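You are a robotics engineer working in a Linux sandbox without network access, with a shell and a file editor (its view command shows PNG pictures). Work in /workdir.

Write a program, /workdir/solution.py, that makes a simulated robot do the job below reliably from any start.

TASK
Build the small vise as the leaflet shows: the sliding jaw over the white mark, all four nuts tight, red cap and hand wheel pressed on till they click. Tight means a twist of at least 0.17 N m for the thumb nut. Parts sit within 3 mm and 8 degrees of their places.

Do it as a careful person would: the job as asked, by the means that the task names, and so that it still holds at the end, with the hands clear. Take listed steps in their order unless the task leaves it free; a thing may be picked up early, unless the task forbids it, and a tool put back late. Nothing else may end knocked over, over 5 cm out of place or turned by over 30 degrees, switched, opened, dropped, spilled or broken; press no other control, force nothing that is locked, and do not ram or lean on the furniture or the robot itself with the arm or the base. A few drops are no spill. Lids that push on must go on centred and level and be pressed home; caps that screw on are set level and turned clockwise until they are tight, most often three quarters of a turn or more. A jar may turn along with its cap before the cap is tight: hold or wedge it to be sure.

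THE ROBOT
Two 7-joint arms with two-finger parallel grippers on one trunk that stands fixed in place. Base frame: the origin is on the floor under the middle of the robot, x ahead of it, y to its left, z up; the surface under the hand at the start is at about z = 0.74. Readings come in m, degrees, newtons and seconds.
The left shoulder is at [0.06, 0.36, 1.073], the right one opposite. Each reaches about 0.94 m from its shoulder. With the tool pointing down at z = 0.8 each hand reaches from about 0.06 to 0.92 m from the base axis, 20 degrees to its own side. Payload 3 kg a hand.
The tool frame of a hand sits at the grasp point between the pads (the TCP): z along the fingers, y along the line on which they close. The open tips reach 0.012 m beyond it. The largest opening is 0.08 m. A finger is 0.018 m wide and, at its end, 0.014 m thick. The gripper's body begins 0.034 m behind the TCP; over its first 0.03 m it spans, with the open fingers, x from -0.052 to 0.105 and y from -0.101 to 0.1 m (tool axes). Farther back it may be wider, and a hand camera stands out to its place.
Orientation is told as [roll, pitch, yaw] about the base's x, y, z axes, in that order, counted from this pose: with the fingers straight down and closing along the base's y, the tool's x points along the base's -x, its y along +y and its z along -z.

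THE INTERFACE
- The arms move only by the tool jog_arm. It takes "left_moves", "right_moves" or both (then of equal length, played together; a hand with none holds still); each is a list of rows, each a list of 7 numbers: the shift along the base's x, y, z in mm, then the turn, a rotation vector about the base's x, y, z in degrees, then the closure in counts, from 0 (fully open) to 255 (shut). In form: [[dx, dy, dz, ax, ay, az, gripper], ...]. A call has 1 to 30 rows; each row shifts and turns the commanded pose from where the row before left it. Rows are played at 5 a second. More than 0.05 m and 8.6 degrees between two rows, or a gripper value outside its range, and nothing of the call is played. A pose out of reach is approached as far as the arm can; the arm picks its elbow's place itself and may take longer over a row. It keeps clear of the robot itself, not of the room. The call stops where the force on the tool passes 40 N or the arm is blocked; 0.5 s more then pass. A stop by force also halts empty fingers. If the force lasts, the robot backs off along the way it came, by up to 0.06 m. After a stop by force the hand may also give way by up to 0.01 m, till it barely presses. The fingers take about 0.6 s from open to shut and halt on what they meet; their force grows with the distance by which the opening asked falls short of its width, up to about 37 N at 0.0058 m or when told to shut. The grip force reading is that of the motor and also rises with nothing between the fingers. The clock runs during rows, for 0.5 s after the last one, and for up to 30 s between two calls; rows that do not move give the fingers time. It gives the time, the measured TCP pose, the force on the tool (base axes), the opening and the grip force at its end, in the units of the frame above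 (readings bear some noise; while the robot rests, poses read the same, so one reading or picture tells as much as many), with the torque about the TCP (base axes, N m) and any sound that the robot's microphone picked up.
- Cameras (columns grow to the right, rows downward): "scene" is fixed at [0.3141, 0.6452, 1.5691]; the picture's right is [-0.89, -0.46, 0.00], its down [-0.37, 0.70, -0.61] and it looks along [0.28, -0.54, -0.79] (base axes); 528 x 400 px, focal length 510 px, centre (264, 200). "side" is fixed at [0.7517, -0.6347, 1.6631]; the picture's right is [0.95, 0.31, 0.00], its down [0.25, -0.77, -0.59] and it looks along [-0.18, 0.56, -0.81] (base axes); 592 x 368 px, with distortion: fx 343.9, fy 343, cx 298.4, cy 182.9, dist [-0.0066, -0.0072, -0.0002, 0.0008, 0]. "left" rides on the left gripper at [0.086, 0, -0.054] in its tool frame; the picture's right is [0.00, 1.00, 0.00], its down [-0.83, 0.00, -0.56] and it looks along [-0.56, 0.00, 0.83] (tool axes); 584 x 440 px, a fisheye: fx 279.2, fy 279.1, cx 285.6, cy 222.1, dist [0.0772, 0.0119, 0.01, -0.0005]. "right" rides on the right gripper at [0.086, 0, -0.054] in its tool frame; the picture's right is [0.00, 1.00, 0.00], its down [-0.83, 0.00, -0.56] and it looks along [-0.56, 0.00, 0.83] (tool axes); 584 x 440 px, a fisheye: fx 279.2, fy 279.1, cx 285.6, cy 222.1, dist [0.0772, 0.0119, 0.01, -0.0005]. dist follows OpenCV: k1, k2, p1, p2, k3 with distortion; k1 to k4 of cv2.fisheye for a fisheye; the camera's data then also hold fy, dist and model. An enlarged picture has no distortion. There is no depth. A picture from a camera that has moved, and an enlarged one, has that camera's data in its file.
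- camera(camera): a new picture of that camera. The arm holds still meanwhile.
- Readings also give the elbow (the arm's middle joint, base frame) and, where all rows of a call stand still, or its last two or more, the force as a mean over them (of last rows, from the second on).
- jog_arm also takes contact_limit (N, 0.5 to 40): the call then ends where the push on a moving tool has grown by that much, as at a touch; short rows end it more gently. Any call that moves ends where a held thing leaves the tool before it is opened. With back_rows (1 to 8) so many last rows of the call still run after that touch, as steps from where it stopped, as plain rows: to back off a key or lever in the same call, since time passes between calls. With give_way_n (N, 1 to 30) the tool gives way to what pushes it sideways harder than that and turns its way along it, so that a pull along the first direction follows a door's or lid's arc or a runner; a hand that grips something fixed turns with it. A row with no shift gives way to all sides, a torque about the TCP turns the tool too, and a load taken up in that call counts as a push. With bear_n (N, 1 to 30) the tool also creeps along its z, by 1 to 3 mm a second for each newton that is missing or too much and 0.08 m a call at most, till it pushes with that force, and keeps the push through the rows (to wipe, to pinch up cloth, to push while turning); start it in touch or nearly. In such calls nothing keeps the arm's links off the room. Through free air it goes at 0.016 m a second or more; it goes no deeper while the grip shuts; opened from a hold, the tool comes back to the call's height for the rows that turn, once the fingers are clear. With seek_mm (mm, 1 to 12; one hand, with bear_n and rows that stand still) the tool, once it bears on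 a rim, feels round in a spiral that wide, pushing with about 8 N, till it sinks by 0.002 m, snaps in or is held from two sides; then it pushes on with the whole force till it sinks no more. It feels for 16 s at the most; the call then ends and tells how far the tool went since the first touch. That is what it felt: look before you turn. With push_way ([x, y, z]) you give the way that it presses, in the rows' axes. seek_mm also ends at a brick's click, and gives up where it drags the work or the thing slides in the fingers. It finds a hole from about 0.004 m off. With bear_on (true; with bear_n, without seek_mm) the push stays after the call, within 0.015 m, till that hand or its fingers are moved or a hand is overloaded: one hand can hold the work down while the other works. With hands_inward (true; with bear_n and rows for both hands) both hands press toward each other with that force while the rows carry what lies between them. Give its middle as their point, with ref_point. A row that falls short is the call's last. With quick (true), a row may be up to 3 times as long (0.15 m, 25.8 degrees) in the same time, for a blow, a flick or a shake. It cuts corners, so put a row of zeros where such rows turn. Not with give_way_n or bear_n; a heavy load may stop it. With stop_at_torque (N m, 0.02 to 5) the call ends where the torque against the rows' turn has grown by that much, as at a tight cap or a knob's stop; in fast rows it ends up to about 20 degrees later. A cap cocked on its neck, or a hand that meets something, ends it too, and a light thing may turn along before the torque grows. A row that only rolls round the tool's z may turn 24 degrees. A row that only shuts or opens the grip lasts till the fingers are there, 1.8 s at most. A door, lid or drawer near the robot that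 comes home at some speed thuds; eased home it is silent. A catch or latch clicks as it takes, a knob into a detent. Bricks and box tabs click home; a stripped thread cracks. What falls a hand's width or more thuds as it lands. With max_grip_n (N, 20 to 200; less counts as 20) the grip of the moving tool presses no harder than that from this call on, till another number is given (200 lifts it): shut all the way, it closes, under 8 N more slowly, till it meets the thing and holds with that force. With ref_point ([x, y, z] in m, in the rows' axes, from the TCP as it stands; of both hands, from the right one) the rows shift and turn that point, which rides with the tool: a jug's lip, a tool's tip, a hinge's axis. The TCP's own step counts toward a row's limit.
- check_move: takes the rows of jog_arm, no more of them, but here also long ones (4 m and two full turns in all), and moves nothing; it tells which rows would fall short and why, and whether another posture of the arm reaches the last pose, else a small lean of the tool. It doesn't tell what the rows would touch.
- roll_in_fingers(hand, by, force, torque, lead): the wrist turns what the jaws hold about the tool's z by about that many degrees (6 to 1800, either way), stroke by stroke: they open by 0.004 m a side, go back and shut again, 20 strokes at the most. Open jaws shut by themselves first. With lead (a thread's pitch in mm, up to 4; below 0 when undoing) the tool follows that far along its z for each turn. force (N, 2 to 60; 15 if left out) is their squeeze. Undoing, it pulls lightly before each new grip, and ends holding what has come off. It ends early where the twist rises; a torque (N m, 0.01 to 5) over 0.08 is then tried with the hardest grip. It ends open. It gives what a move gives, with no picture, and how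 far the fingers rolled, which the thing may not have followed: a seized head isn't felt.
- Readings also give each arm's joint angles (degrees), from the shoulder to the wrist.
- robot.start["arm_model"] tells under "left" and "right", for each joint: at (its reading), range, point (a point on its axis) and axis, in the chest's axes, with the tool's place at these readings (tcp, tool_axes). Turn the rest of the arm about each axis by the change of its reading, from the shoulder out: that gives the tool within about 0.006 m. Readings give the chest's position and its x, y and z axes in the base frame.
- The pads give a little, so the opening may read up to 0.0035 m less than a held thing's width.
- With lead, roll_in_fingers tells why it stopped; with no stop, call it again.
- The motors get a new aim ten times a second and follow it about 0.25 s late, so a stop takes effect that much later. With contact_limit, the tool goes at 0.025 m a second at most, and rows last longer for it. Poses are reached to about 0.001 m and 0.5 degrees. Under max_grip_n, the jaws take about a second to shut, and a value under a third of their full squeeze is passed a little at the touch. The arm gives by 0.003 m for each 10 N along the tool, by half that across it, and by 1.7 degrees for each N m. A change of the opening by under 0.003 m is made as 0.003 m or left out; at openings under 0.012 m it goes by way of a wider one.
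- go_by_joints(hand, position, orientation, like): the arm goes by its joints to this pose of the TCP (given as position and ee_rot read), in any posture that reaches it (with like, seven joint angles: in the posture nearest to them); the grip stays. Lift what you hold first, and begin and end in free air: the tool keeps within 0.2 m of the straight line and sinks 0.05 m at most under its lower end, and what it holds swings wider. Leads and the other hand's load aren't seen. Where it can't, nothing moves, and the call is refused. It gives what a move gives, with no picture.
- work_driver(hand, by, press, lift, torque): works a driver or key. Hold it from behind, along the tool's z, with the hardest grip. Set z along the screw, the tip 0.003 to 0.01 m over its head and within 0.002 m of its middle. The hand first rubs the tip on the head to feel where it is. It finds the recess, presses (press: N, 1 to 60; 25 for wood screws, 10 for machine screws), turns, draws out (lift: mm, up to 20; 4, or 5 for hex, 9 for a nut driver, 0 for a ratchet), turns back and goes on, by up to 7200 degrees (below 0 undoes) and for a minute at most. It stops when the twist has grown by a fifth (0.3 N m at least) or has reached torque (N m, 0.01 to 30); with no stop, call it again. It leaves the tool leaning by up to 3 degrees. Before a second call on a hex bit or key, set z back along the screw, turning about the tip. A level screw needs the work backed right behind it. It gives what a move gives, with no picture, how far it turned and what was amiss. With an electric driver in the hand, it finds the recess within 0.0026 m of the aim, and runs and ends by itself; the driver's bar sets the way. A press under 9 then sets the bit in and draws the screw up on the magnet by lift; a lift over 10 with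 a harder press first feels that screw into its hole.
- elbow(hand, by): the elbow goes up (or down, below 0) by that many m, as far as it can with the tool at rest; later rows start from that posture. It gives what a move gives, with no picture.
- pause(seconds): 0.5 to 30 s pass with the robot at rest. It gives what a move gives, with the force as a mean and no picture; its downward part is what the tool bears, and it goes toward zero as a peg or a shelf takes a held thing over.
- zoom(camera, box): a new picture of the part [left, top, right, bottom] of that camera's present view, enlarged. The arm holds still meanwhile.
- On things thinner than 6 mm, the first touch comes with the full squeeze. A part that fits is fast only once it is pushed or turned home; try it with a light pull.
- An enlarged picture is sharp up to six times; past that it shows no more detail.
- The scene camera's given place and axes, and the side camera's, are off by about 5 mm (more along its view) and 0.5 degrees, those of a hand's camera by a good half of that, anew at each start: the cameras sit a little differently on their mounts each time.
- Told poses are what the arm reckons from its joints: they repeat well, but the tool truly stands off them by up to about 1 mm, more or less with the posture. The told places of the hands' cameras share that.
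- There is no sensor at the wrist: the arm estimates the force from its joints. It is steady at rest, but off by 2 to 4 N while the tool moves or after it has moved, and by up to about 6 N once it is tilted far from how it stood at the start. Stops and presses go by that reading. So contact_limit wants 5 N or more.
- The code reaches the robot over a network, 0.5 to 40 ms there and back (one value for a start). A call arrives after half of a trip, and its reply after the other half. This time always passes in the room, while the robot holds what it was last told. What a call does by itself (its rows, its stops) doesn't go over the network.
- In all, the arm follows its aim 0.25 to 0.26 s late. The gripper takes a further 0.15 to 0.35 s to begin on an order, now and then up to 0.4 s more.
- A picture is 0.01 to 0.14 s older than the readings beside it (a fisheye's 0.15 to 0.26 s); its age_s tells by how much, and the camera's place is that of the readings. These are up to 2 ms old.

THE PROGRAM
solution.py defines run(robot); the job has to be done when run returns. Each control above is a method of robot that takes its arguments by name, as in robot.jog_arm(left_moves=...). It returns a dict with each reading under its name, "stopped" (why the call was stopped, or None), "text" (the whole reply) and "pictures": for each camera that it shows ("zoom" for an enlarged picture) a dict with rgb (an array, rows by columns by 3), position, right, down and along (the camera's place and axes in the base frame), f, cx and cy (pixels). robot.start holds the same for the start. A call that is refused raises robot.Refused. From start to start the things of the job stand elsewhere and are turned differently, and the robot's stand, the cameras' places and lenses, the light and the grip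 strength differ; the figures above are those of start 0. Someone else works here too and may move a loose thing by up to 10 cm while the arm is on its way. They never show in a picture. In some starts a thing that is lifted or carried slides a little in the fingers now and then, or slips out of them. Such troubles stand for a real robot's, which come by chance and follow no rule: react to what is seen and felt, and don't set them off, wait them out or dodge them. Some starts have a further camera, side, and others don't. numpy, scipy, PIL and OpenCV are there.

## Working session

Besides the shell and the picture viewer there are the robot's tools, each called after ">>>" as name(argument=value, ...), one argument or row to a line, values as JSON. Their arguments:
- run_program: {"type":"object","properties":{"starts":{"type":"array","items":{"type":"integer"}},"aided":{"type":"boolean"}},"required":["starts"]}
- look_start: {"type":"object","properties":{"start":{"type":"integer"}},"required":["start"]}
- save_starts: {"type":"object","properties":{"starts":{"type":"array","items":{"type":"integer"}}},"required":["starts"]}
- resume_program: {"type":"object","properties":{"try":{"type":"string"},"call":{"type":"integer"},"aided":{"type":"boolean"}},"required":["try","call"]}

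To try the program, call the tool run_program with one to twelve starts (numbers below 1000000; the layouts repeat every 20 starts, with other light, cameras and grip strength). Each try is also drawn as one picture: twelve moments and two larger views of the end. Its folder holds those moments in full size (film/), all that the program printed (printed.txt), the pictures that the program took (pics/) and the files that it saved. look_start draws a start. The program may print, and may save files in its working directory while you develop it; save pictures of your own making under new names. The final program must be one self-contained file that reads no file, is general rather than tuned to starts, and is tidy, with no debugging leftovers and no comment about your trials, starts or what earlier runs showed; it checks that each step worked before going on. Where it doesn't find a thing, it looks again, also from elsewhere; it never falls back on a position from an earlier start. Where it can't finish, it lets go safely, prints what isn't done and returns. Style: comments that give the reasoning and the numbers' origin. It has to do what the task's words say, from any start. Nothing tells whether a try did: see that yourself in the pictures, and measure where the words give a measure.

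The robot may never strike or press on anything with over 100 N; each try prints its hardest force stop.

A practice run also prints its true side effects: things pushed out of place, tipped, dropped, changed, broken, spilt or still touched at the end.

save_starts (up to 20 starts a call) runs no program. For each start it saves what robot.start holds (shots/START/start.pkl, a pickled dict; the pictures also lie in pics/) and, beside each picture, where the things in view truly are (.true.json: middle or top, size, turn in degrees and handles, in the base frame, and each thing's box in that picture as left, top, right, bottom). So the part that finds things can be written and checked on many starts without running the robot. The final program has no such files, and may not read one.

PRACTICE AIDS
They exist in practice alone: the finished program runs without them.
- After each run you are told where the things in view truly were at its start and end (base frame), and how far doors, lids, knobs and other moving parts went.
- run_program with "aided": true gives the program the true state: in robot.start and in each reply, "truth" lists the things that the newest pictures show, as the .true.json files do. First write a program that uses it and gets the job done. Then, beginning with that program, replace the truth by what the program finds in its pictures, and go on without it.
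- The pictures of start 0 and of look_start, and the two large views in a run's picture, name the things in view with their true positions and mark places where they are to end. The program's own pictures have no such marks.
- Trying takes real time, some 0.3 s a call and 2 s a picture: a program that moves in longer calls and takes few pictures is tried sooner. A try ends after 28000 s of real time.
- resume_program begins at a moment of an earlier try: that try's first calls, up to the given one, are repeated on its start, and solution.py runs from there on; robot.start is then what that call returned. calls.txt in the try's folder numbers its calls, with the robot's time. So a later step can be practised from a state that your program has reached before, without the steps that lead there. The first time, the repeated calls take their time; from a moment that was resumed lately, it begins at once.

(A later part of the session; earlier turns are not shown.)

>>> run_program(
  starts=[15,17,21,22,23,24,25,26,28,29,30,34],
)

```text
start 15: the program ran to its end; ended at 1592 s after 628 calls; force stops 0; side effects: none; picture: runs/026_start15/film.png
truly, at the start (base frame, m): blue vise bed middle [0.643, 0.001, 0.779], turned 7.0 degrees; vise spindle middle [0.681, 0.298, 0.77], turned 177.0 degrees; bronze saddle middle [0.585, 0.205, 0.789], turned 139.0 degrees; fixed jaw middle [0.552, 0.378, 0.771], turned 167.0 degrees; sliding jaw middle [0.511, 0.295, 0.771], turned -91.0 degrees; spindle keep middle [0.482, 0.204, 0.763], turned 85.0 degrees; copper jaw face middle [0.621, 0.271, 0.768], turned 71.0 degrees; copper jaw face middle [0.731, 0.256, 0.752], turned 125.0 degrees; thumb nut middle [0.629, -0.356, 0.747], turned -79.0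 degrees; thumb nut middle [0.695, -0.327, 0.747], turned 77.0 degrees; thumb nut middle [0.677, -0.148, 0.763], turned -48.0 degrees; thumb nut middle [0.611, -0.134, 0.752], turned -175.0 degrees; retaining cap middle [0.455, -0.246, 0.763], turned 165.0 degrees; hand wheel middle [0.659, -0.271, 0.774], turned -73.0 degrees; jaw board middle [0.581, 0.3, 0.754], turned -91.0 degrees; fittings board middle [0.576, -0.236, 0.748], turned -86.0 degrees
truly, at the end (base frame, m): blue vise bed middle [0.643, 0.001, 0.779], turned 7.0 degrees; vise spindle middle [0.668, 0.004, 0.775], turned -83.0 degrees; bronze saddle middle [0.666, 0.003, 0.789], turned -174.0 degrees; fixed jaw middle [0.564, -0.009, 0.797], turned 7.0 degrees; sliding jaw middle [0.663, 0.003, 0.797], turned 6.0 degrees; spindle keep middle [0.726, 0.01, 0.789], turned 6.0 degrees; copper jaw face middle [0.584, -0.006, 0.8], turned 7.0 degrees; copper jaw face middle [0.64, 0.0, 0.8], turned -174.0 degrees; thumb nut middle [0.722, 0.036, 0.803], turned -25.0 degrees; thumb nut middle [0.557, 0.017, 0.819], turned 25.0 degrees; thumb nut middle [0.563, -0.035, 0.819], turned -49.0 degrees; thumb nut middle [0.729, -0.015, 0.803], turned 180.0 degrees; retaining cap middle [0.666, 0.003, 0.819], turned -175.0 degrees; hand wheel middle [0.774, 0.017, 0.775], turned 97.0 degrees; blue work t-shirt middle [0.623, -0.503, 0.791], its own corners (two of the hem, then the upper outer ends) [[0.541, -0.486, 0.742], [0.565, -0.484, 0.741], [0.545, -0.541, 0.763], [0.538, -0.515, 0.741]], the middle of its top edge [0.65, -0.513, 0.842], 11% lying open; yellow polishing cloth middle [0.63, 0.537, 0.759], its own corners [[0.765, 0.52, 0.741], [0.641, 0.496, 0.741], [0.52, 0.611, 0.741], [0.603, 0.481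, 0.742]], 21% lying open
The vise is built.

start 17: the program ran to its end; ended at 1809 s after 828 calls; force stops 0; side effects: none; picture: runs/026_start17/film.png
truly, at the start (base frame, m): blue vise bed middle [0.493, 0.01, 0.779], turned -45.0 degrees; vise spindle middle [0.543, 0.265, 0.77], turned 179.0 degrees; bronze saddle middle [0.403, 0.155, 0.789], turned -49.0 degrees; fixed jaw middle [0.32, 0.341, 0.771], turned 44.0 degrees; sliding jaw middle [0.373, 0.259, 0.771], turned -90.0 degrees; spindle keep middle [0.32, 0.18, 0.763], turned 119.0 degrees; copper jaw face middle [0.451, 0.332, 0.768], turned -170.0 degrees; copper jaw face middle [0.455, 0.25, 0.768], turned 16.0 degrees; thumb nut middle [0.365, -0.264, 0.763], turned -152.0 degrees; thumb nut middle [0.307, -0.238, 0.75], turned -152.0 degrees; thumb nut middle [0.449, -0.252, 0.763], turned 177.0 degrees; thumb nut middle [0.554, -0.221, 0.763], turned 50.0 degrees; retaining cap middle [0.339, -0.428, 0.751], turned 21.0 degrees; hand wheel middle [0.515, -0.333, 0.774], turned -83.0 degrees; jaw board middle [0.443, 0.266, 0.754], turned -90.0 degrees; vise leaflet middle [0.752, 0.102, 0.873], turned -89.0 degrees
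truly, at the end (base frame, m): blue vise bed middle [0.493, 0.01, 0.779], turned -45.0 degrees; vise spindle middle [0.511, -0.009, 0.775], turned -135.0 degrees; bronze saddle middle [0.509, -0.008, 0.789], turned -45.0 degrees; fixed jaw middle [0.437, 0.065, 0.797], turned -45.0 degrees; sliding jaw middle [0.507, -0.006, 0.797], turned -45.0 degrees; spindle keep middle [0.552, -0.049, 0.789], turned 135.0 degrees; copper jaw face middle [0.489, 0.011, 0.8], turned 136.0 degrees; copper jaw face middle [0.451, 0.052, 0.8], turned -45.0 degrees; thumb nut middle [0.533, -0.067, 0.803], turned -148.0 degrees; thumb nut middle [0.57, -0.03, 0.803], turned -103.0 degrees; thumb nut middle [0.451, 0.087, 0.819], turned -158.0 degrees; thumb nut middle [0.415, 0.05, 0.819], turned 75.0 degrees; retaining cap middle [0.509, -0.008, 0.819], turned 79.0 degrees; hand wheel middle [0.586, -0.083, 0.775], turned 45.0 degrees; blue work t-shirt middle [0.473, -0.553, 0.792], its own corners (two of the hem, then the upper outer ends) [[0.392, -0.536, 0.742], [0.415, -0.534, 0.741], [0.396, -0.59, 0.763], [0.389, -0.565, 0.741]], the middle of its top edge [0.499, -0.562, 0.842], 11% lying open; yellow polishing cloth middle [0.48, 0.487, 0.759], its own corners [[0.615, 0.47, 0.741], [0.491, 0.446, 0.741], [0.37, 0.561, 0.741], [0.453, 0.431, 0.742]], 21% lying open
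nut: the fingers did not close on it as planned
nut: the arm was stopped on its way
face: it has slipped from the fingers
The vise is built.

start 21: the program ran to its end; ended at 1778 s after 775 calls; force stops 0; side effects: none; picture: runs/026_start21/film.png
truly, at the start (base frame, m): blue vise bed middle [0.561, 0.014, 0.779], turned -139.0 degrees; vise spindle middle [0.62, 0.311, 0.77], turned 179.0 degrees; bronze saddle middle [0.525, 0.317, 0.789], turned 180.0 degrees; fixed jaw middle [0.461, 0.424, 0.771], turned -176.0 degrees; sliding jaw middle [0.45, 0.307, 0.771], turned -91.0 degrees; spindle keep middle [0.449, 0.229, 0.763], turned -91.0 degrees; copper jaw face middle [0.547, 0.371, 0.768], turned 103.0 degrees; copper jaw face middle [0.688, 0.302, 0.752], turned 124.0 degrees; thumb nut middle [0.399, -0.144, 0.747], turned 54.0 degrees; thumb nut middle [0.606, -0.312, 0.763], turned -101.0 degrees; thumb nut middle [0.616, -0.132, 0.75], turned -152.0 degrees; thumb nut middle [0.567, -0.136, 0.75], turned -158.0 degrees; retaining cap middle [0.658, -0.176, 0.763], turned -132.0 degrees; hand wheel middle [0.617, -0.272, 0.774], turned -73.0 degrees; jaw board middle [0.52, 0.313, 0.754], turned -91.0 degrees; fittings board middle [0.537, -0.232, 0.748], turned -89.0 degrees
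truly, at the end (base frame, m): blue vise bed middle [0.561, 0.014, 0.779], turned -139.0 degrees; vise spindle middle [0.542, -0.002, 0.775], turned 130.0 degrees; bronze saddle middle [0.543, -0.002, 0.789], turned -140.0 degrees; fixed jaw middle [0.621, 0.065, 0.797], turned -139.0 degrees; sliding jaw middle [0.545, 0.0, 0.797], turned -140.0 degrees; spindle keep middle [0.497, -0.04, 0.789], turned -139.0 degrees; copper jaw face middle [0.563, 0.016, 0.8], turned 40.0 degrees; copper jaw face middle [0.606, 0.052, 0.8], turned -140.0 degrees; thumb nut middle [0.642, 0.049, 0.819], turned 108.0 degrees; thumb nut middle [0.608, 0.088, 0.819], turned -120.0 degrees; thumb nut middle [0.515, -0.06, 0.803], turned -166.0 degrees; thumb nut middle [0.481, -0.02, 0.803], turned 142.0 degrees; retaining cap middle [0.543, -0.002, 0.819], turned -108.0 degrees; hand wheel middle [0.461, -0.071, 0.775], turned 128.0 degrees; blue work t-shirt middle [0.573, -0.503, 0.793], its own corners (two of the hem, then the upper outer ends) [[0.491, -0.486, 0.742], [0.515, -0.484, 0.741], [0.496, -0.54, 0.763], [0.488, -0.515, 0.741]], the middle of its top edge [0.601, -0.512, 0.841], 10% lying open; yellow polishing cloth middle [0.58, 0.537, 0.759], its own corners [[0.715, 0.52, 0.741], [0.591, 0.496, 0.741], [0.47, 0.611, 0.741], [0.553, 0.481, 0.742]], 21% lying open
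spindle: it has slipped from the fingers
cap: the fingers did not close on it as planned
The vise is built.

start 22: the program ran to its end; ended at 1499 s after 589 calls; force stops 0; side effects: none; picture: runs/026_start22/film.png
truly, at the start (base frame, m): blue vise bed middle [0.648, -0.028, 0.779], turned -10.0 degrees; vise spindle middle [0.707, 0.229, 0.77], turned 171.0 degrees; bronze saddle middle [0.619, 0.242, 0.789], turned -174.0 degrees; fixed jaw middle [0.502, 0.349, 0.771], turned 36.0 degrees; sliding jaw middle [0.538, 0.25, 0.771], turned -99.0 degrees; spindle keep middle [0.482, 0.189, 0.763], turned -90.0 degrees; copper jaw face middle [0.658, 0.336, 0.768], turned 59.0 degrees; copper jaw face middle [0.596, 0.36, 0.768], turned 126.0 degrees; thumb nut middle [0.656, -0.179, 0.752], turned -46.0 degrees; thumb nut middle [0.445, -0.214, 0.75], turned 58.0 degrees; thumb nut middle [0.568, -0.322, 0.763], turned 77.0 degrees; thumb nut middle [0.591, -0.277, 0.763], turned 81.0 degrees; retaining cap middle [0.716, -0.196, 0.747], turned 178.0 degrees; hand wheel middle [0.668, -0.314, 0.774], turned -68.0 degrees; fittings board middle [0.586, -0.279, 0.748], turned -86.0 degrees; jaw board middle [0.608, 0.245, 0.754], turned -99.0 degrees
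truly, at the end (base frame, m): blue vise bed middle [0.648, -0.028, 0.779], turned -10.0 degrees; vise spindle middle [0.673, -0.032, 0.775], turned -100.0 degrees; bronze saddle middle [0.671, -0.032, 0.789], turned 170.0 degrees; fixed jaw middle [0.57, -0.015, 0.797], turned -10.0 degrees; sliding jaw middle [0.667, -0.032, 0.797], turned -9.0 degrees; spindle keep middle [0.73, -0.043, 0.789], turned -9.0 degrees; copper jaw face middle [0.589, -0.018, 0.8], turned -10.0 degrees; copper jaw face middle [0.644, -0.029, 0.8], turned 171.0 degrees; thumb nut middle [0.734, -0.017, 0.803], turned -144.0 degrees; thumb nut middle [0.725, -0.068, 0.803], turned 176.0 degrees; thumb nut middle [0.561, -0.039, 0.819], turned 81.0 degrees; thumb nut middle [0.57, 0.012, 0.819], turned 73.0 degrees; retaining cap middle [0.671, -0.032, 0.819], turned -141.0 degrees; hand wheel middle [0.778, -0.05, 0.775], turned 84.0 degrees; blue work t-shirt middle [0.623, -0.553, 0.793], its own corners (two of the hem, then the upper outer ends) [[0.542, -0.535, 0.742], [0.565, -0.534, 0.741], [0.546, -0.59, 0.763], [0.539, -0.565, 0.741]], the middle of its top edge [0.651, -0.562, 0.841], 10% lying open; yellow polishing cloth middle [0.63, 0.487, 0.759], its own corners [[0.765, 0.47, 0.741], [0.641, 0.446, 0.741], [0.52, 0.561, 0.741], [0.603, 0.431, 0.742]], 21% lying open
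The vise is built.

start 23: the program ran to its end; ended at 1461 s after 578 calls; force stops 0; side effects: none; picture: runs/026_start23/film.png
truly, at the start (base frame, m): blue vise bed middle [0.694, -0.097, 0.779], turned -137.0 degrees; vise spindle middle [0.73, 0.215, 0.77], turned 179.0 degrees; bronze saddle middle [0.676, 0.147, 0.789], turned 176.0 degrees; fixed jaw middle [0.52, 0.325, 0.771], turned -75.0 degrees; sliding jaw middle [0.526, 0.205, 0.771], turned 144.0 degrees; spindle keep middle [0.56, 0.13, 0.763], turned -90.0 degrees; copper jaw face middle [0.784, 0.205, 0.752], turned 111.0 degrees; copper jaw face middle [0.656, 0.286, 0.768], turned -154.0 degrees; thumb nut middle [0.756, -0.301, 0.763], turned -112.0 degrees; thumb nut middle [0.618, -0.378, 0.763], turned -66.0 degrees; thumb nut middle [0.527, -0.356, 0.763], turned -172.0 degrees; thumb nut middle [0.673, -0.237, 0.747], turned -108.0 degrees; retaining cap middle [0.686, -0.425, 0.763], turned 46.0 degrees; hand wheel middle [0.721, -0.389, 0.774], turned -88.0 degrees; jaw board middle [0.63, 0.215, 0.754], turned -90.0 degrees; fittings board middle [0.649, -0.334, 0.748], turned -100.0 degrees
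truly, at the end (base frame, m): blue vise bed middle [0.694, -0.097, 0.779], turned -137.0 degrees; vise spindle middle [0.675, -0.114, 0.775], turned 133.0 degrees; bronze saddle middle [0.676, -0.113, 0.789], turned -137.0 degrees; fixed jaw middle [0.752, -0.043, 0.797], turned -137.0 degrees; sliding jaw middle [0.678, -0.111, 0.797], turned -137.0 degrees; spindle keep middle [0.633, -0.154, 0.789], turned -137.0 degrees; copper jaw face middle [0.695, -0.096, 0.8], turned 43.0 degrees; copper jaw face middle [0.738, -0.056, 0.8], turned -137.0 degrees; thumb nut middle [0.737, -0.02, 0.819], turned -99.0 degrees; thumb nut middle [0.773, -0.058, 0.819], turned -45.0 degrees; thumb nut middle [0.615, -0.134, 0.803], turned -159.0 degrees; thumb nut middle [0.651, -0.172, 0.803], turned -173.0 degrees; retaining cap middle [0.676, -0.113, 0.819], turned 57.0 degrees; hand wheel middle [0.598, -0.187, 0.775], turned 133.0 degrees; blue work t-shirt middle [0.673, -0.603, 0.792], its own corners (two of the hem, then the upper outer ends) [[0.591, -0.586, 0.742], [0.615, -0.584, 0.741], [0.596, -0.64, 0.763], [0.588, -0.615, 0.741]], the middle of its top edge [0.701, -0.612, 0.841], 11% lying open; yellow polishing cloth middle [0.68, 0.437, 0.759], its own corners [[0.815, 0.42, 0.741], [0.691, 0.396, 0.741], [0.57, 0.511, 0.741], [0.653, 0.381, 0.742]], 21% lying open
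The vise is built.

start 24: the program ran to its end; ended at 1747 s after 738 calls; force stops 0; side effects: none; picture: runs/026_start24/film.png
truly, at the start (base frame, m): blue vise bed middle [0.472, -0.03, 0.779], turned -81.0 degrees; vise spindle middle [0.569, 0.275, 0.77], turned -176.0 degrees; bronze saddle middle [0.48, 0.298, 0.789], turned -90.0 degrees; fixed jaw middle [0.421, 0.361, 0.771], turned 81.0 degrees; sliding jaw middle [0.388, 0.265, 0.771], turned -175.0 degrees; spindle keep middle [0.405, 0.179, 0.763], turned -86.0 degrees; copper jaw face middle [0.509, 0.371, 0.768], turned 44.0 degrees; copper jaw face middle [0.489, 0.242, 0.768], turned 77.0 degrees; thumb nut middle [0.613, -0.208, 0.75], turned -28.0 degrees; thumb nut middle [0.335, -0.322, 0.752], turned -81.0 degrees; thumb nut middle [0.489, -0.236, 0.763], turned -162.0 degrees; thumb nut middle [0.412, -0.321, 0.763], turned 117.0 degrees; retaining cap middle [0.578, -0.258, 0.763], turned 180.0 degrees; hand wheel middle [0.555, -0.33, 0.774], turned -76.0 degrees; fittings board middle [0.474, -0.291, 0.748], turned -89.0 degrees; jaw board middle [0.469, 0.268, 0.754], turned -86.0 degrees
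truly, at the end (base frame, m): blue vise bed middle [0.469, -0.017, 0.779], turned -80.0 degrees; vise spindle middle [0.473, -0.041, 0.775], turned -170.0 degrees; bronze saddle middle [0.473, -0.04, 0.789], turned -80.0 degrees; fixed jaw middle [0.455, 0.061, 0.797], turned -79.0 degrees; sliding jaw middle [0.472, -0.037, 0.797], turned -80.0 degrees; spindle keep middle [0.484, -0.099, 0.789], turned 100.0 degrees; copper jaw face middle [0.468, -0.014, 0.8], turned 100.0 degrees; copper jaw face middle [0.459, 0.043, 0.8], turned -79.0 degrees; thumb nut middle [0.458, -0.103, 0.803], turned -5.0 degrees; thumb nut middle [0.509, -0.094, 0.803], turned 18.0 degrees; thumb nut middle [0.429, 0.061, 0.819], turned -152.0 degrees; thumb nut middle [0.48, 0.071, 0.819], turned 144.0 degrees; retaining cap middle [0.473, -0.04, 0.819], turned -162.0 degrees; hand wheel middle [0.492, -0.146, 0.775], turned -170.0 degrees; blue work t-shirt middle [0.523, -0.553, 0.793], its own corners (two of the hem, then the upper outer ends) [[0.441, -0.536, 0.742], [0.465, -0.534, 0.741], [0.446, -0.59, 0.763], [0.438, -0.565, 0.741]], the middle of its top edge [0.551, -0.562, 0.841], 10% lying open; yellow polishing cloth middle [0.53, 0.487, 0.759], its own corners [[0.665, 0.47, 0.741], [0.541, 0.446, 0.741], [0.42, 0.561, 0.741], [0.503, 0.431, 0.742]], 21% lying open
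nut: the arm was stopped on its way
The vise is built.

start 25: the program ran to its end; ended at 1962 s after 919 calls; force stops 1, the hardest at 40 N; side effects: none; picture: runs/026_start25/film.png
truly, at the start (base frame, m): blue vise bed middle [0.456, 0.065, 0.779], turned 25.0 degrees; vise spindle middle [0.507, 0.324, 0.77], turned -176.0 degrees; bronze saddle middle [0.438, 0.263, 0.789], turned 140.0 degrees; fixed jaw middle [0.366, 0.4, 0.771], turned 75.0 degrees; sliding jaw middle [0.338, 0.303, 0.771], turned -85.0 degrees; spindle keep middle [0.354, 0.201, 0.763], turned -120.0 degrees; copper jaw face middle [0.437, 0.339, 0.768], turned 93.0 degrees; copper jaw face middle [0.583, 0.373, 0.752], turned -15.0 degrees; thumb nut middle [0.453, -0.106, 0.747], turned 166.0 degrees; thumb nut middle [0.293, -0.304, 0.747], turned 139.0 degrees; thumb nut middle [0.449, -0.259, 0.763], turned 104.0 degrees; thumb nut middle [0.349, -0.243, 0.763], turned 21.0 degrees; retaining cap middle [0.506, -0.327, 0.747], turned -122.0 degrees; hand wheel middle [0.537, -0.27, 0.774], turned -74.0 degrees; jaw board middle [0.407, 0.316, 0.754], turned -85.0 degrees; vise leaflet middle [0.786, -0.087, 0.873], turned -80.0 degrees
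truly, at the end (base frame, m): blue vise bed middle [0.455, 0.065, 0.779], turned 25.0 degrees; vise spindle middle [0.479, 0.075, 0.775], turned -65.0 degrees; bronze saddle middle [0.475, 0.074, 0.789], turned -155.0 degrees; fixed jaw middle [0.383, 0.032, 0.797], turned 23.0 degrees; sliding jaw middle [0.473, 0.073, 0.797], turned 25.0 degrees; spindle keep middle [0.531, 0.1, 0.789], turned -155.0 degrees; copper jaw face middle [0.401, 0.04, 0.8], turned 23.0 degrees; copper jaw face middle [0.452, 0.063, 0.8], turned -155.0 degrees; thumb nut middle [0.542, 0.076, 0.803], turned 56.0 degrees; thumb nut middle [0.52, 0.123, 0.803], turned -126.0 degrees; thumb nut middle [0.39, 0.006, 0.819], turned 126.0 degrees; thumb nut middle [0.368, 0.053, 0.819], turned 24.0 degrees; retaining cap middle [0.475, 0.074, 0.819], turned 38.0 degrees; hand wheel middle [0.575, 0.12, 0.775], turned -71.0 degrees; blue work t-shirt middle [0.473, -0.503, 0.793], its own corners (two of the hem, then the upper outer ends) [[0.392, -0.486, 0.742], [0.415, -0.484, 0.741], [0.396, -0.54, 0.763], [0.389, -0.515, 0.741]], the middle of its top edge [0.501, -0.512, 0.841], 11% lying open; yellow polishing cloth middle [0.479, 0.537, 0.759], its own corners [[0.615, 0.52, 0.741], [0.491, 0.496, 0.741], [0.37, 0.611, 0.741], [0.453, 0.481, 0.742]], 21% lying open
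fixed jaw: it has slipped from the fingers
nut: it has slipped from the fingers
nut: it is no longer where it was seen
face: it has slipped from the fingers
The vise is built.

start 26: the program ran to its end; ended at 2157 s after 1102 calls; force stops 0; side effects: none; picture: runs/026_start26/film.png
truly, at the start (base frame, m): blue vise bed middle [0.547, -0.201, 0.779], turned -165.0 degrees; vise spindle middle [0.575, 0.116, 0.77], turned 177.0 degrees; bronze saddle middle [0.632, 0.126, 0.778], turned 75.0 degrees; fixed jaw middle [0.409, 0.205, 0.771], turned -93.0 degrees; sliding jaw middle [0.405, 0.118, 0.771], turned -93.0 degrees; spindle keep middle [0.342, 0.017, 0.761], turned -27.0 degrees; copper jaw face middle [0.513, 0.23, 0.768], turned -62.0 degrees; copper jaw face middle [0.501, 0.184, 0.768], turned -95.0 degrees; thumb nut middle [0.604, -0.335, 0.749], turned 57.0 degrees; thumb nut middle [0.487, -0.305, 0.747], turned 118.0 degrees; thumb nut middle [0.393, -0.465, 0.763], turned 0.0 degrees; thumb nut middle [0.351, -0.394, 0.747], turned -175.0 degrees; retaining cap middle [0.479, -0.404, 0.763], turned 115.0 degrees; hand wheel middle [0.568, -0.472, 0.774], turned -74.0 degrees; fittings board middle [0.49, -0.429, 0.748], turned -92.0 degrees; jaw board middle [0.475, 0.121, 0.754], turned -93.0 degrees
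truly, at the end (base frame, m): blue vise bed middle [0.547, -0.201, 0.779], turned -165.0 degrees; vise spindle middle [0.523, -0.208, 0.775], turned 104.0 degrees; bronze saddle middle [0.524, -0.207, 0.789], turned 15.0 degrees; fixed jaw middle [0.624, -0.181, 0.797], turned -165.0 degrees; sliding jaw middle [0.526, -0.207, 0.797], turned -165.0 degrees; spindle keep middle [0.467, -0.223, 0.789], turned 15.0 degrees; copper jaw face middle [0.549, -0.201, 0.8], turned 15.0 degrees; copper jaw face middle [0.604, -0.186, 0.8], turned -165.0 degrees; thumb nut middle [0.635, -0.205, 0.819], turned -32.0 degrees; thumb nut middle [0.473, -0.248, 0.803], turned 46.0 degrees; thumb nut middle [0.621, -0.154, 0.819], turned 34.0 degrees; thumb nut middle [0.46, -0.198, 0.803], turned -152.0 degrees; retaining cap middle [0.524, -0.207, 0.819], turned 144.0 degrees; hand wheel middle [0.42, -0.235, 0.775], turned 105.0 degrees; fittings board middle [0.49, -0.429, 0.748], turned -92.0 degrees; blue work t-shirt middle [0.523, -0.703, 0.793], its own corners (two of the hem, then the upper outer ends) [[0.442, -0.686, 0.742], [0.465, -0.684, 0.741], [0.446, -0.74, 0.763], [0.439, -0.715, 0.741]], the middle of its top edge [0.551, -0.712, 0.841], 10% lying open
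nut: it has slipped from the fingers
nut: the fingers did not close on it as planned
nut: it is no longer where it was seen
wheel: it has slipped from the fingers
wheel: it is no longer where it was seen
wheel: it is no longer where it was seen
The vise is built.

start 28: the program ran to its end; ended at 2646 s after 1572 calls; force stops 1, the hardest at 41 N; side effects: none; picture: runs/026_start28/film.png
truly, at the start (base frame, m): blue vise bed middle [0.537, -0.119, 0.779], turned 6.0 degrees; vise spindle middle [0.577, 0.106, 0.77], turned 177.0 degrees; bronze saddle middle [0.519, 0.03, 0.789], turned -22.0 degrees; fixed jaw middle [0.334, 0.22, 0.764], turned -26.0 degrees; sliding jaw middle [0.409, 0.088, 0.771], turned 98.0 degrees; spindle keep middle [0.635, 0.065, 0.747], turned -26.0 degrees; copper jaw face middle [0.482, 0.209, 0.768], turned 0.0 degrees; copper jaw face middle [0.33, 0.023, 0.746], turned 130.0 degrees; thumb nut middle [0.442, -0.48, 0.763], turned 145.0 degrees; thumb nut middle [0.357, -0.492, 0.747], turned 116.0 degrees; thumb nut middle [0.369, -0.39, 0.75], turned -158.0 degrees; thumb nut middle [0.479, -0.559, 0.747], turned -22.0 degrees; retaining cap middle [0.542, -0.405, 0.763], turned -141.0 degrees; hand wheel middle [0.577, -0.487, 0.774], turned -81.0 degrees; fittings board middle [0.502, -0.437, 0.748], turned -97.0 degrees; blue work t-shirt middle [0.523, -0.703, 0.793], its own corners (two of the hem, then the upper outer ends) [[0.442, -0.686, 0.742], [0.465, -0.684, 0.741], [0.446, -0.74, 0.763], [0.439, -0.715, 0.741]], the middle of its top edge [0.551, -0.712, 0.841], 10% lying open
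truly, at the end (base frame, m): blue vise bed middle [0.509, -0.121, 0.779], turned 3.0 degrees; vise spindle middle [0.535, -0.12, 0.775], turned -87.0 degrees; bronze saddle middle [0.533, -0.121, 0.789], turned 3.0 degrees; fixed jaw middle [0.43, -0.126, 0.797], turned 3.0 degrees; sliding jaw middle [0.53, -0.12, 0.797], turned 4.0 degrees; spindle keep middle [0.593, -0.117, 0.789], turned 3.0 degrees; copper jaw face middle [0.45, -0.125, 0.8], turned 3.0 degrees; copper jaw face middle [0.506, -0.121, 0.8], turned -177.0 degrees; thumb nut middle [0.427, -0.152, 0.819], turned 170.0 degrees; thumb nut middle [0.424, -0.1, 0.819], turned 148.0 degrees; thumb nut middle [0.591, -0.091, 0.803], turned -143.0 degrees; thumb nut middle [0.594, -0.143, 0.803], turned -118.0 degrees; retaining cap middle [0.533, -0.121, 0.819], turned -101.0 degrees; hand wheel middle [0.641, -0.115, 0.775], turned -89.0 degrees; blue work t-shirt middle [0.523, -0.703, 0.793], its own corners (two of the hem, then the upper outer ends) [[0.442, -0.686, 0.742], [0.465, -0.684, 0.741], [0.446, -0.74, 0.763], [0.439, -0.715, 0.741]], the middle of its top edge [0.551, -0.712, 0.841], 10% lying open; fittings board middle [0.499, -0.432, 0.748], turned -95.0 degrees
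nut: it has slipped from the fingers
nut: it is no longer where it was seen
nut: the fingers met something
nut: the fingers met something
nut: the fingers met something
nut: the fingers met something
nut: the fingers met something
nut: the fingers met something
nut: the fingers met something
nut: the fingers met something
nut: the fingers met something
The vise is built.

start 29: the program ran to its end; ended at 1661 s after 692 calls; force stops 0; side effects: none; picture: runs/026_start29/film.png
truly, at the start (base frame, m): blue vise bed middle [0.58, -0.145, 0.779], turned -139.0 degrees; vise spindle middle [0.628, 0.162, 0.77], turned -179.0 degrees; bronze saddle middle [0.562, 0.121, 0.789], turned -130.0 degrees; fixed jaw middle [0.387, 0.265, 0.768], turned 45.0 degrees; sliding jaw middle [0.42, 0.153, 0.771], turned -115.0 degrees; spindle keep middle [0.412, 0.062, 0.763], turned -74.0 degrees; copper jaw face middle [0.551, 0.231, 0.768], turned -88.0 degrees; copper jaw face middle [0.678, 0.157, 0.746], turned 2.0 degrees; thumb nut middle [0.653, -0.315, 0.763], turned 85.0 degrees; thumb nut middle [0.543, -0.477, 0.75], turned 166.0 degrees; thumb nut middle [0.535, -0.43, 0.763], turned -20.0 degrees; thumb nut middle [0.61, -0.509, 0.747], turned -97.0 degrees; retaining cap middle [0.569, -0.315, 0.763], turned 40.0 degrees; hand wheel middle [0.612, -0.428, 0.774], turned -81.0 degrees; jaw board middle [0.528, 0.159, 0.754], turned -88.0 degrees; fittings board middle [0.537, -0.378, 0.748], turned -97.0 degrees
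truly, at the end (base frame, m): blue vise bed middle [0.579, -0.145, 0.779], turned -139.0 degrees; vise spindle middle [0.561, -0.161, 0.775], turned 131.0 degrees; bronze saddle middle [0.562, -0.161, 0.789], turned -139.0 degrees; fixed jaw middle [0.639, -0.094, 0.797], turned -139.0 degrees; sliding jaw middle [0.565, -0.158, 0.797], turned -139.0 degrees; spindle keep middle [0.516, -0.199, 0.789], turned -139.0 degrees; copper jaw face middle [0.624, -0.107, 0.8], turned -138.0 degrees; copper jaw face middle [0.582, -0.143, 0.8], turned 41.0 degrees; thumb nut middle [0.66, -0.11, 0.819], turned 77.0 degrees; thumb nut middle [0.5, -0.18, 0.803], turned -89.0 degrees; thumb nut middle [0.626, -0.071, 0.819], turned -5.0 degrees; thumb nut middle [0.534, -0.219, 0.803], turned 129.0 degrees; retaining cap middle [0.562, -0.161, 0.819], turned 32.0 degrees; hand wheel middle [0.481, -0.231, 0.775], turned -49.0 degrees; blue work t-shirt middle [0.572, -0.647, 0.785], its own corners (two of the hem, then the upper outer ends) [[0.492, -0.635, 0.742], [0.515, -0.635, 0.741], [0.495, -0.692, 0.762], [0.488, -0.664, 0.741]], the middle of its top edge [0.593, -0.642, 0.835], 11% lying open; fittings board middle [0.537, -0.378, 0.748], turned -97.0 degrees
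nut: it is no longer where it was seen
The vise is built.

start 30: the program ran to its end; ended at 1936 s after 943 calls; force stops 0; side effects: none; picture: runs/026_start30/film.png
truly, at the start (base frame, m): blue vise bed middle [0.535, 0.03, 0.779], turned -14.0 degrees; vise spindle middle [0.58, 0.315, 0.77], turned 180.0 degrees; bronze saddle middle [0.633, 0.394, 0.773], turned -83.0 degrees; fixed jaw middle [0.393, 0.422, 0.771], turned 6.0 degrees; sliding jaw middle [0.425, 0.301, 0.771], turned 120.0 degrees; spindle keep middle [0.335, 0.22, 0.747], turned 8.0 degrees; copper jaw face middle [0.514, 0.34, 0.768], turned -103.0 degrees; copper jaw face middle [0.523, 0.288, 0.768], turned 65.0 degrees; thumb nut middle [0.573, -0.274, 0.763], turned 174.0 degrees; thumb nut middle [0.648, -0.274, 0.747], turned 156.0 degrees; thumb nut middle [0.506, -0.224, 0.763], turned 178.0 degrees; thumb nut middle [0.605, -0.186, 0.749], turned 104.0 degrees; retaining cap middle [0.395, -0.232, 0.763], turned -159.0 degrees; hand wheel middle [0.568, -0.321, 0.774], turned -80.0 degrees; vise leaflet middle [0.775, 0.118, 0.873], turned -96.0 degrees; jaw board middle [0.48, 0.315, 0.754], turned -90.0 degrees
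truly, at the end (base frame, m): blue vise bed middle [0.479, 0.069, 0.779], turned -11.0 degrees; vise spindle middle [0.504, 0.064, 0.775], turned -101.0 degrees; bronze saddle middle [0.502, 0.064, 0.789], turned 170.0 degrees; fixed jaw middle [0.401, 0.083, 0.797], turned -12.0 degrees; sliding jaw middle [0.499, 0.064, 0.797], turned -10.0 degrees; spindle keep middle [0.561, 0.053, 0.789], turned -11.0 degrees; copper jaw face middle [0.475, 0.068, 0.8], turned 170.0 degrees; copper jaw face middle [0.42, 0.079, 0.8], turned -12.0 degrees; thumb nut middle [0.401, 0.11, 0.819], turned -119.0 degrees; thumb nut middle [0.566, 0.079, 0.803], turned -73.0 degrees; thumb nut middle [0.392, 0.059, 0.819], turned -176.0 degrees; thumb nut middle [0.556, 0.028, 0.803], turned 79.0 degrees; retaining cap middle [0.502, 0.064, 0.819], turned -138.0 degrees; hand wheel middle [0.608, 0.045, 0.775], turned -102.0 degrees; blue work t-shirt middle [0.523, -0.503, 0.793], its own corners (two of the hem, then the upper outer ends) [[0.442, -0.486, 0.742], [0.465, -0.484, 0.741], [0.446, -0.54, 0.763], [0.439, -0.515, 0.741]], the middle of its top edge [0.551, -0.512, 0.841], 10% lying open; yellow polishing cloth middle [0.529, 0.537, 0.759], its own corners [[0.665, 0.52, 0.741], [0.541, 0.496, 0.741], [0.42, 0.611, 0.741], [0.503, 0.481, 0.742]], 21% lying open
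nut: it has slipped from the fingers
nut: it is no longer where it was seen
The vise is built.

start 34: the program ran to its end; ended at 1860 s after 879 calls; force stops 0; side effects: none; picture: runs/026_start34/film.png
truly, at the start (base frame, m): blue vise bed middle [0.716, -0.013, 0.779], turned 9.0 degrees; vise spindle middle [0.769, 0.262, 0.77], turned 177.0 degrees; bronze saddle middle [0.648, 0.193, 0.789], turned 138.0 degrees; fixed jaw middle [0.555, 0.37, 0.771], turned -77.0 degrees; sliding jaw middle [0.594, 0.271, 0.771], turned 81.0 degrees; spindle keep middle [0.568, 0.181, 0.763], turned 91.0 degrees; copper jaw face middle [0.688, 0.379, 0.768], turned -57.0 degrees; copper jaw face middle [0.827, 0.22, 0.752], turned -167.0 degrees; thumb nut middle [0.588, -0.312, 0.763], turned 10.0 degrees; thumb nut middle [0.572, -0.369, 0.763], turned -113.0 degrees; thumb nut middle [0.684, -0.304, 0.763], turned -136.0 degrees; thumb nut middle [0.677, -0.37, 0.763], turned -65.0 degrees; retaining cap middle [0.616, -0.259, 0.763], turned -151.0 degrees; hand wheel middle [0.755, -0.316, 0.774], turned -64.0 degrees; jaw board middle [0.669, 0.266, 0.754], turned -92.0 degrees; fittings board middle [0.668, -0.296, 0.748], turned -76.0 degrees
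truly, at the end (base frame, m): blue vise bed middle [0.655, -0.041, 0.779], turned 4.0 degrees; vise spindle middle [0.681, -0.039, 0.775], turned -87.0 degrees; bronze saddle middle [0.679, -0.04, 0.789], turned -176.0 degrees; fixed jaw middle [0.576, -0.045, 0.797], turned 3.0 degrees; sliding jaw middle [0.676, -0.039, 0.797], turned 4.0 degrees; spindle keep middle [0.739, -0.036, 0.789], turned -177.0 degrees; copper jaw face middle [0.653, -0.041, 0.8], turned -176.0 degrees; copper jaw face middle [0.596, -0.044, 0.8], turned 3.0 degrees; thumb nut middle [0.57, -0.02, 0.819], turned 13.0 degrees; thumb nut middle [0.736, -0.01, 0.803], turned -88.0 degrees; thumb nut middle [0.573, -0.072, 0.819], turned -135.0 degrees; thumb nut middle [0.74, -0.061, 0.803], turned -71.0 degrees; retaining cap middle [0.679, -0.04, 0.819], turned -139.0 degrees; hand wheel middle [0.787, -0.033, 0.775], turned 93.0 degrees; blue work t-shirt middle [0.723, -0.553, 0.793], its own corners (two of the hem, then the upper outer ends) [[0.642, -0.535, 0.742], [0.665, -0.534, 0.741], [0.646, -0.59, 0.763], [0.639, -0.565, 0.741]], the middle of its top edge [0.751, -0.562, 0.841], 10% lying open
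face: it has slipped from the fingers
wheel: the arm was stopped on its way
The vise is built.
```

```bash
cd /workdir; grep -H "align\|led n\|passed its limit" runs/026*/log.txt | sed 's/runs.026_//; s/.log.txt//' | cut -c1-170; for s in 17 24 34; do grep -B4 "TROUBLE.*stopped on" runs/026_start$s/log.txt | grep -v pic | cut -c1-330; done
```

```text
start15:  pulled n 172 pos [563.3 -34.4 831.3] off [0. 0. 0.] [-0.01  0.1  -0.  ] F [ 5.9  2.9 -8.2] T [ 0.06  0.33 -0.05] gap 23.3
start15:  pulled n 213 pos [555.7  16.6 832.8] off [-0.5  0.   0.4] [-0.42  0.28 -0.  ] F [ 2.1  1.5 -7.7] T [0.14 0.18 0.07] gap 23.3
start15:  pulled n 279 pos [728.5 -15.  816.7] off [0. 0. 0.] [-0.01  0.1  -0.  ] F [ 4.2  1.2 -5.3] T [ 0.15  0.43 -0.01] gap 23.3
start15:  pulled n 354 pos [722.4  35.1 815.5] off [-0.1  0.   0.1] [0.  0.  0.3] F [ 1.  -5.6 -5.9] T [ 0.25 -0.13  0.3 ] gap 24.0
start15:   align -0.38 0.78 [-0.38 -0.18 24.91] r[  0.     0.23 179.47]
start17:  pulled n 236 pos [415.   50.2 832.6] off [-0.1 -0.1  0.1] [-0.05  0.09  0.1 ] F [  3.8   3.8 -11.9] T [-0.2   0.14  0.17] gap 24.0
start17:  pulled n 277 pos [450.9  87.  831.9] off [0. 0. 0.] [0.04 0.13 0.  ] F [-0.8  3.2 -8.6] T [ 0.25  0.11 -0.03] gap 23.4
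start17:  pulled n 320 pos [534.  -65.6 815.7] off [0. 0. 0.] [ 0.  -0.   0.1] F [ 3.5 -2.1 -8. ] T [-0.2  -0.13  0.06] gap 23.4
start17:  pulled n 448 pos [570.2 -30.1 815.8] off [0. 0. 0.] [-0.02  0.1  -0.  ] F [  0.    3.8 -10.8] T [-0.08 -0.08  0.11] gap 23.4
start17:   align 0.38 0.76 [ 0.38 -0.72 24.95] r[   0.1     0.13 -179.85]
start21:  pulled n 242 pos [607.3  88.7 831.4] off [0. 0. 0.] [ 0.12 -0.19  0.  ] F [12.9  9.3 -8.8] T [0.04 0.05 0.05] gap 24.0
start21:  pulled n 289 pos [641.  49. 832.] off [0.  0.  0.1] [0. 0. 0.] F [-0.5 -1.2 -7.3] T [0.09 0.02 0.18] gap 23.2
start21:  pulled n 364 pos [480.7 -20.6 818.1] off [ 0.  -0.1  0.1] [0. 0. 0.] F [  2.4   4.4 -11.1] T [-0.04 -0.04  0.2 ] gap 23.2
start21:  pulled n 433 pos [514.2 -60.5 816.8] off [0. 0. 0.] [-0.01  0.1  -0.  ] F [ 2.8  4.1 -9.7] T [ 0.19 -0.09  0.26] gap 23.8
start21:   align 2.21 0.83 [ 2.21 -0.31 25.28] r[ -0.03   0.05 179.56]
start21:  led n 767 pos [543.4  -1.7 827.2] off [-0.47 -0.15  0.21] [0. 0. 0.] F [0.6 0.5 0.2] T [-0.04  0.03  0.2 ] gap 20.5
start21:   align 0.76 0.81 [ 0.76 -0.13 25.22] r[  0.18   0.07 179.72]
start22:  pulled n 173 pos [559.9 -39.  831.6] off [0. 0. 0.] [0.1 0.1 0. ] F [ 1.8  4.5 -8.1] T [ 0.02 -0.08  0.29] gap 23.8
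start22:  pulled n 214 pos [568.8  12.  832.3] off [0. 0. 0.] [0.1 0.  0.1] F [ 0.5  3.8 -8.8] T [ 0.21 -0.03  0.04] gap 23.2
start22:  pulled n 261 pos [725.  -67.8 818.1] off [0.  0.1 0.1] [0.02 0.1  0.1 ] F [14.7 -7.5 -8.1] T [0.24 0.53 0.  ] gap 23.2
start22:  pulled n 326 pos [733.8 -16.9 816.4] off [0. 0. 0.] [0.1 0.  0. ] F [ 1.4  2.8 -7.7] T [-0.05 -0.17  0.09] gap 23.0
start22:   align -0.23 0.7 [-0.23 -0.7  25.31] r[   0.37    0.08 -179.64]
start23:  pulled n 173 pos [740.1 -20.9 831. ] off [0.  0.  0.1] [-0.1  0.  -0. ] F [-2.9  2.3 -8.4] T [-0.16 -0.5   0.05] gap 23.4
start23:  pulled n 214 pos [771.7 -58.2 831.7] off [0. 0. 0.] [0.11 0.09 0.1 ] F [-2.9  1.  -8.8] T [-0.12 -0.22 -0.03] gap 23.4
start23:  pulled n 255 pos [ 615.7 -135.2  816.6] off [0.  0.  0.1] [ 0.01  0.1  -0.  ] F [ 4.2  3.  -8.8] T [-0.02 -0.33 -0.06] gap 23.4
start23:  pulled n 302 pos [ 651.3 -173.   815.8] off [0. 0. 0.] [0.11 0.09 0.  ] F [ 4.   2.2 -9.7] T [ 0.2  -0.08 -0.07] gap 24.0
start23:   align 1.17 0.78 [ 1.17 -0.05 24.93] r[  0.89   0.07 179.94]
start24:  pulled n 241 pos [429.3  61.7 831.6] off [0. 0. 0.] [-0.04  0.09  0.1 ] F [  4.3   3.  -12.5] T [ 0.24 -0.08  0.08] gap 23.3
start24:  pulled n 288 pos [478.7  70.7 831.6] off [0. 0. 0.] [-0.04  0.09 -0.  ] F [ 0.   3.4 -7.6] T [ 0.09 -0.1   0.02] gap 24.1
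start24:  pulled n 350 pos [ 457.8 -102.7  816.5] off [0. 0. 0.] [0.1  0.01 0.  ] F [  4.    2.2 -10.4] T [ 0.15  0.07 -0.16] gap 23.1
start24:  pulled n 478 pos [509.6 -94.8 816.9] off [0. 0. 0.] [0. 0. 0.] F [ -3.7   0.6 -11.8] T [-0.24 -0.06  0.15] gap 23.1
start24:   align -0.08 0.75 [-0.08 -0.83 25.02] r[   0.26    0.09 -179.8 ]
start25:  pulled n 240 pos [390.    5.8 831.7] off [ 0.  -0.1  0. ] [-0.04  0.09 -0.  ] F [ 2.   4.1 -9.7] T [ 0.1   0.23 -0.04] gap 23.4
start25:  pulled n 283 pos [368.4  53.6 831.6] off [0.  0.1 0.2] [0.04 0.09 0.1 ] F [  3.9  -3.2 -16.1] T [-0.09 -0.09 -0.02] gap 23.4
start25:  pulled n 512 pos [540.7  75.6 815.8] off [0.  0.  0.1] [-0.04  0.09 -0.1 ] F [ 4.6  3.5 -7.9] T [0.21 0.16 0.06] gap 23.4
start25:   # 539 jog_arm stopped in row 12 (left hand): the force on the tool passed its limit at 40 N (the readings are from after the stop); the commanded pose is now t
start25:  pulled n 582 pos [518.9 122.6 815.6] off [0.  0.  0.1] [0.02 0.22 0.1 ] F [ -1.4  -2.2 -13.9] T [0.28 0.13 0.  ] gap 23.4
start25:   align -0.46 0.76 [-0.46 -0.07 25.17] r[   0.88   -0.04 -179.22]
start26:  pulled n 178 pos [ 621.2 -154.3  832.5] off [0. 0. 0.] [ 0.   0.1 -0. ] F [ 4.   1.8 -9.6] T [-0.14 -0.02  0.01] gap 23.2
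start26:  pulled n 229 pos [ 632.9 -204.   838.5] off [0.  0.  0.1] [-0.03  0.22 -0.  ] F [ 1.6 -0.7 -9.8] T [ 0.12 -0.11  0.14] gap 23.2
start26:  pulled n 287 pos [ 458.  -197.2  815.7] off [ 0.  -0.1  0. ] [ 0.2  -0.01 -0.1 ] F [  1.7   3.4 -11.4] T [0.27 0.04 0.37] gap 23.5
start26:  pulled n 607 pos [ 472.5 -247.7  816.4] off [0.  0.  0.1] [0. 0. 0.] F [  3.5   2.7 -13.2] T [ 0.06 -0.02  0.16] gap 23.2
start26:   align 0.91 0.76 [ 0.91 -0.07 25.05] r[  0.2   -0.04 179.56]
start28:   # 213 jog_arm stopped in row 1 (right hand): the force on the tool passed its limit at 41 N (the readings are from after the stop); the commanded pose is now t
start28:  pulled n 306 pos [ 426.8 -150.6  831.6] off [ 0.  -0.1  0. ] [0.01 0.1  0.2 ] F [  7.3   4.4 -13.3] T [-0.04  0.18 -0.05] gap 23.3
start28:  pulled n 416 pos [422.8 -99.  832.3] off [-0.1 -0.1  0.3] [-0.12  0.07 -0.  ] F [  6.6   3.3 -17.8] T [ 0.04 -0.05 -0.03] gap 23.3
start28:  pulled n 1201 pos [ 592.6 -142.   815.7] off [0.1 0.  0. ] [-0.1  0.1  0.2] F [  5.2   1.9 -10.5] T [ 0.02 -0.08  0.11] gap 23.3
start28:  pulled n 1287 pos [590.7 -89.8 815.9] off [ 0.  -0.1  0.1] [-0.   0.1  0.2] F [ 1.7  5.7 -8.5] T [-0.04 -0.25 -0.08] gap 23.3
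start28:   align 0.04 0.84 [ 0.04 -0.01 25.31] r[  -0.4     0.42 -179.43]
start29:  pulled n 179 pos [626.7 -71.3 832. ] off [0. 0. 0.] [0.11 0.09 0.  ] F [ 4.2  5.1 -7.9] T [ 0.06 -0.09  0.  ] gap 23.4
start29:  pulled n 226 pos [ 659.7 -110.1  832.8] off [0.  0.  0.1] [ 0.01  0.1  -0.  ] F [ 4.   4.6 -8.1] T [-0.11 -0.13  0.01] gap 24.3
start29:  pulled n 277 pos [ 500.9 -181.1  820.8] off [0.  0.  0.1] [-0.1   0.01  0.  ] F [ 3.7  5.2 -9.7] T [-0.09 -0.12 -0.1 ] gap 23.4
start29:  pulled n 411 pos [ 534.6 -219.7  818.2] off [0. 0. 0.] [0. 0. 0.] F [ -2.9   2.8 -10.3] T [-0.21 -0.23 -0.01] gap 23.4
start29:   align -0.83 0.8 [-0.83  0.02 24.97] r[  0.59  -0.14 179.75]
start30:  pulled n 378 pos [392.4  59.3 832.6] off [-0.1  0.   0.1] [-0.02  0.1  -0.  ] F [ 1.4  2.9 -9.9] T [ 0.28 -0.21  0.01] gap 23.2
start30:  pulled n 488 pos [400.9 109.7 831.3] off [0. 0. 0.] [-0.05  0.09 -0.  ] F [  3.1   4.2 -12. ] T [ 0.13  0.04 -0.06] gap 23.4
start30:  pulled n 533 pos [558.6  28.9 815.7] off [0. 0. 0.] [-0.12  0.07  0.1 ] F [ 3.1  2.2 -9. ] T [ 0.   -0.17  0.04] gap 23.4
start30:  pulled n 672 pos [564.3  78.7 815.9] off [0. 0. 0.] [-0.02  0.1  -0.1 ] F [ 2.4  0.6 -8.3] T [ 0.23 -0.09  0.02] gap 23.4
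start30:   align -0.58 0.78 [-0.58 -0.76 24.99] r[   0.15   -0.22 -179.37]
start34:  pulled n 301 pos [572.5 -70.7 832.2] off [0.  0.  0.1] [-0.   0.1  0.1] F [  5.2   3.3 -11.6] T [ 0.04 -0.12  0.03] gap 23.9
start34:  pulled n 348 pos [569.  -19.1 831.4] off [0.  0.  0.1] [0.1 0.  0. ] F [ 3.6  7.3 -8.9] T [-0.05 -0.21  0.18] gap 23.2
start34:  pulled n 389 pos [740.4 -61.1 815.9] off [0. 0. 0.] [-0.1 -0.   0.1] F [-3.   2.1 -9.8] T [-0.12 -0.08 -0.04] gap 23.2
start34:  pulled n 430 pos [736.3  -9.3 816.9] off [0.  0.1 0.1] [-0.3   0.2  -0.51] F [ 0.3  0.4 -8.6] T [0.   0.02 0.12] gap 23.2
start34:   align 0.21 0.77 [ 0.21 -0.04 25.15] r[   0.09    0.15 -179.88]
   settled True [ 312.59 -237.65  745.24] r[ 36.3  -37.77 -86.52]
   # 343 jog_arm left hand out of reach, approached as far as the arm can: row 6 (row 6: the arm would meet the other arm; short by 0.011 m and 8.0 degrees) [50.4, 37.8, 24.3, 108.8, -59.2, 42.7, -65.6] [-27.3, -28.4, 2.9, 142.7, 1.5, 65.7, -25.5]
TROUBLE nut the arm was stopped on its way call 343
   settled True [ 341.81 -320.16  751.82] r[ 73.28 -62.8  -62.72]
   # 375 jog_arm left hand out of reach, approached as far as the arm can: row 2 (row 2: the arm would meet the other arm; short by 0.022 m and 4.0 degrees) [-53.5, -33.3, 124.8, 124.5, -24.9, 34.3, -40.8] [-8.3, -29.3, -14.0, 142.4, -7.5, 66.4, -17.2]
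TROUBLE nut the arm was stopped on its way call 375
   vise [ 1.22 -0.24  0.06] r[-0.03 -0.43  0.43] [0.57, 0.58, 0.58] z 740.0
  route right 0.0 245 100
   # 701 jog_arm right hand out of reach, approached as far as the arm can: row 10 (row 10: the arm is stretched; short by 0.033 m and 0.0 degrees) [3.2, -31.2, -24.4, 142.5, -13.1, 66.8, -12.5] [15.7, 78.5, 31.8, 26.2, -34.4, 74.3, -153.3]
TROUBLE wheel the arm was stopped on its way call 701
```

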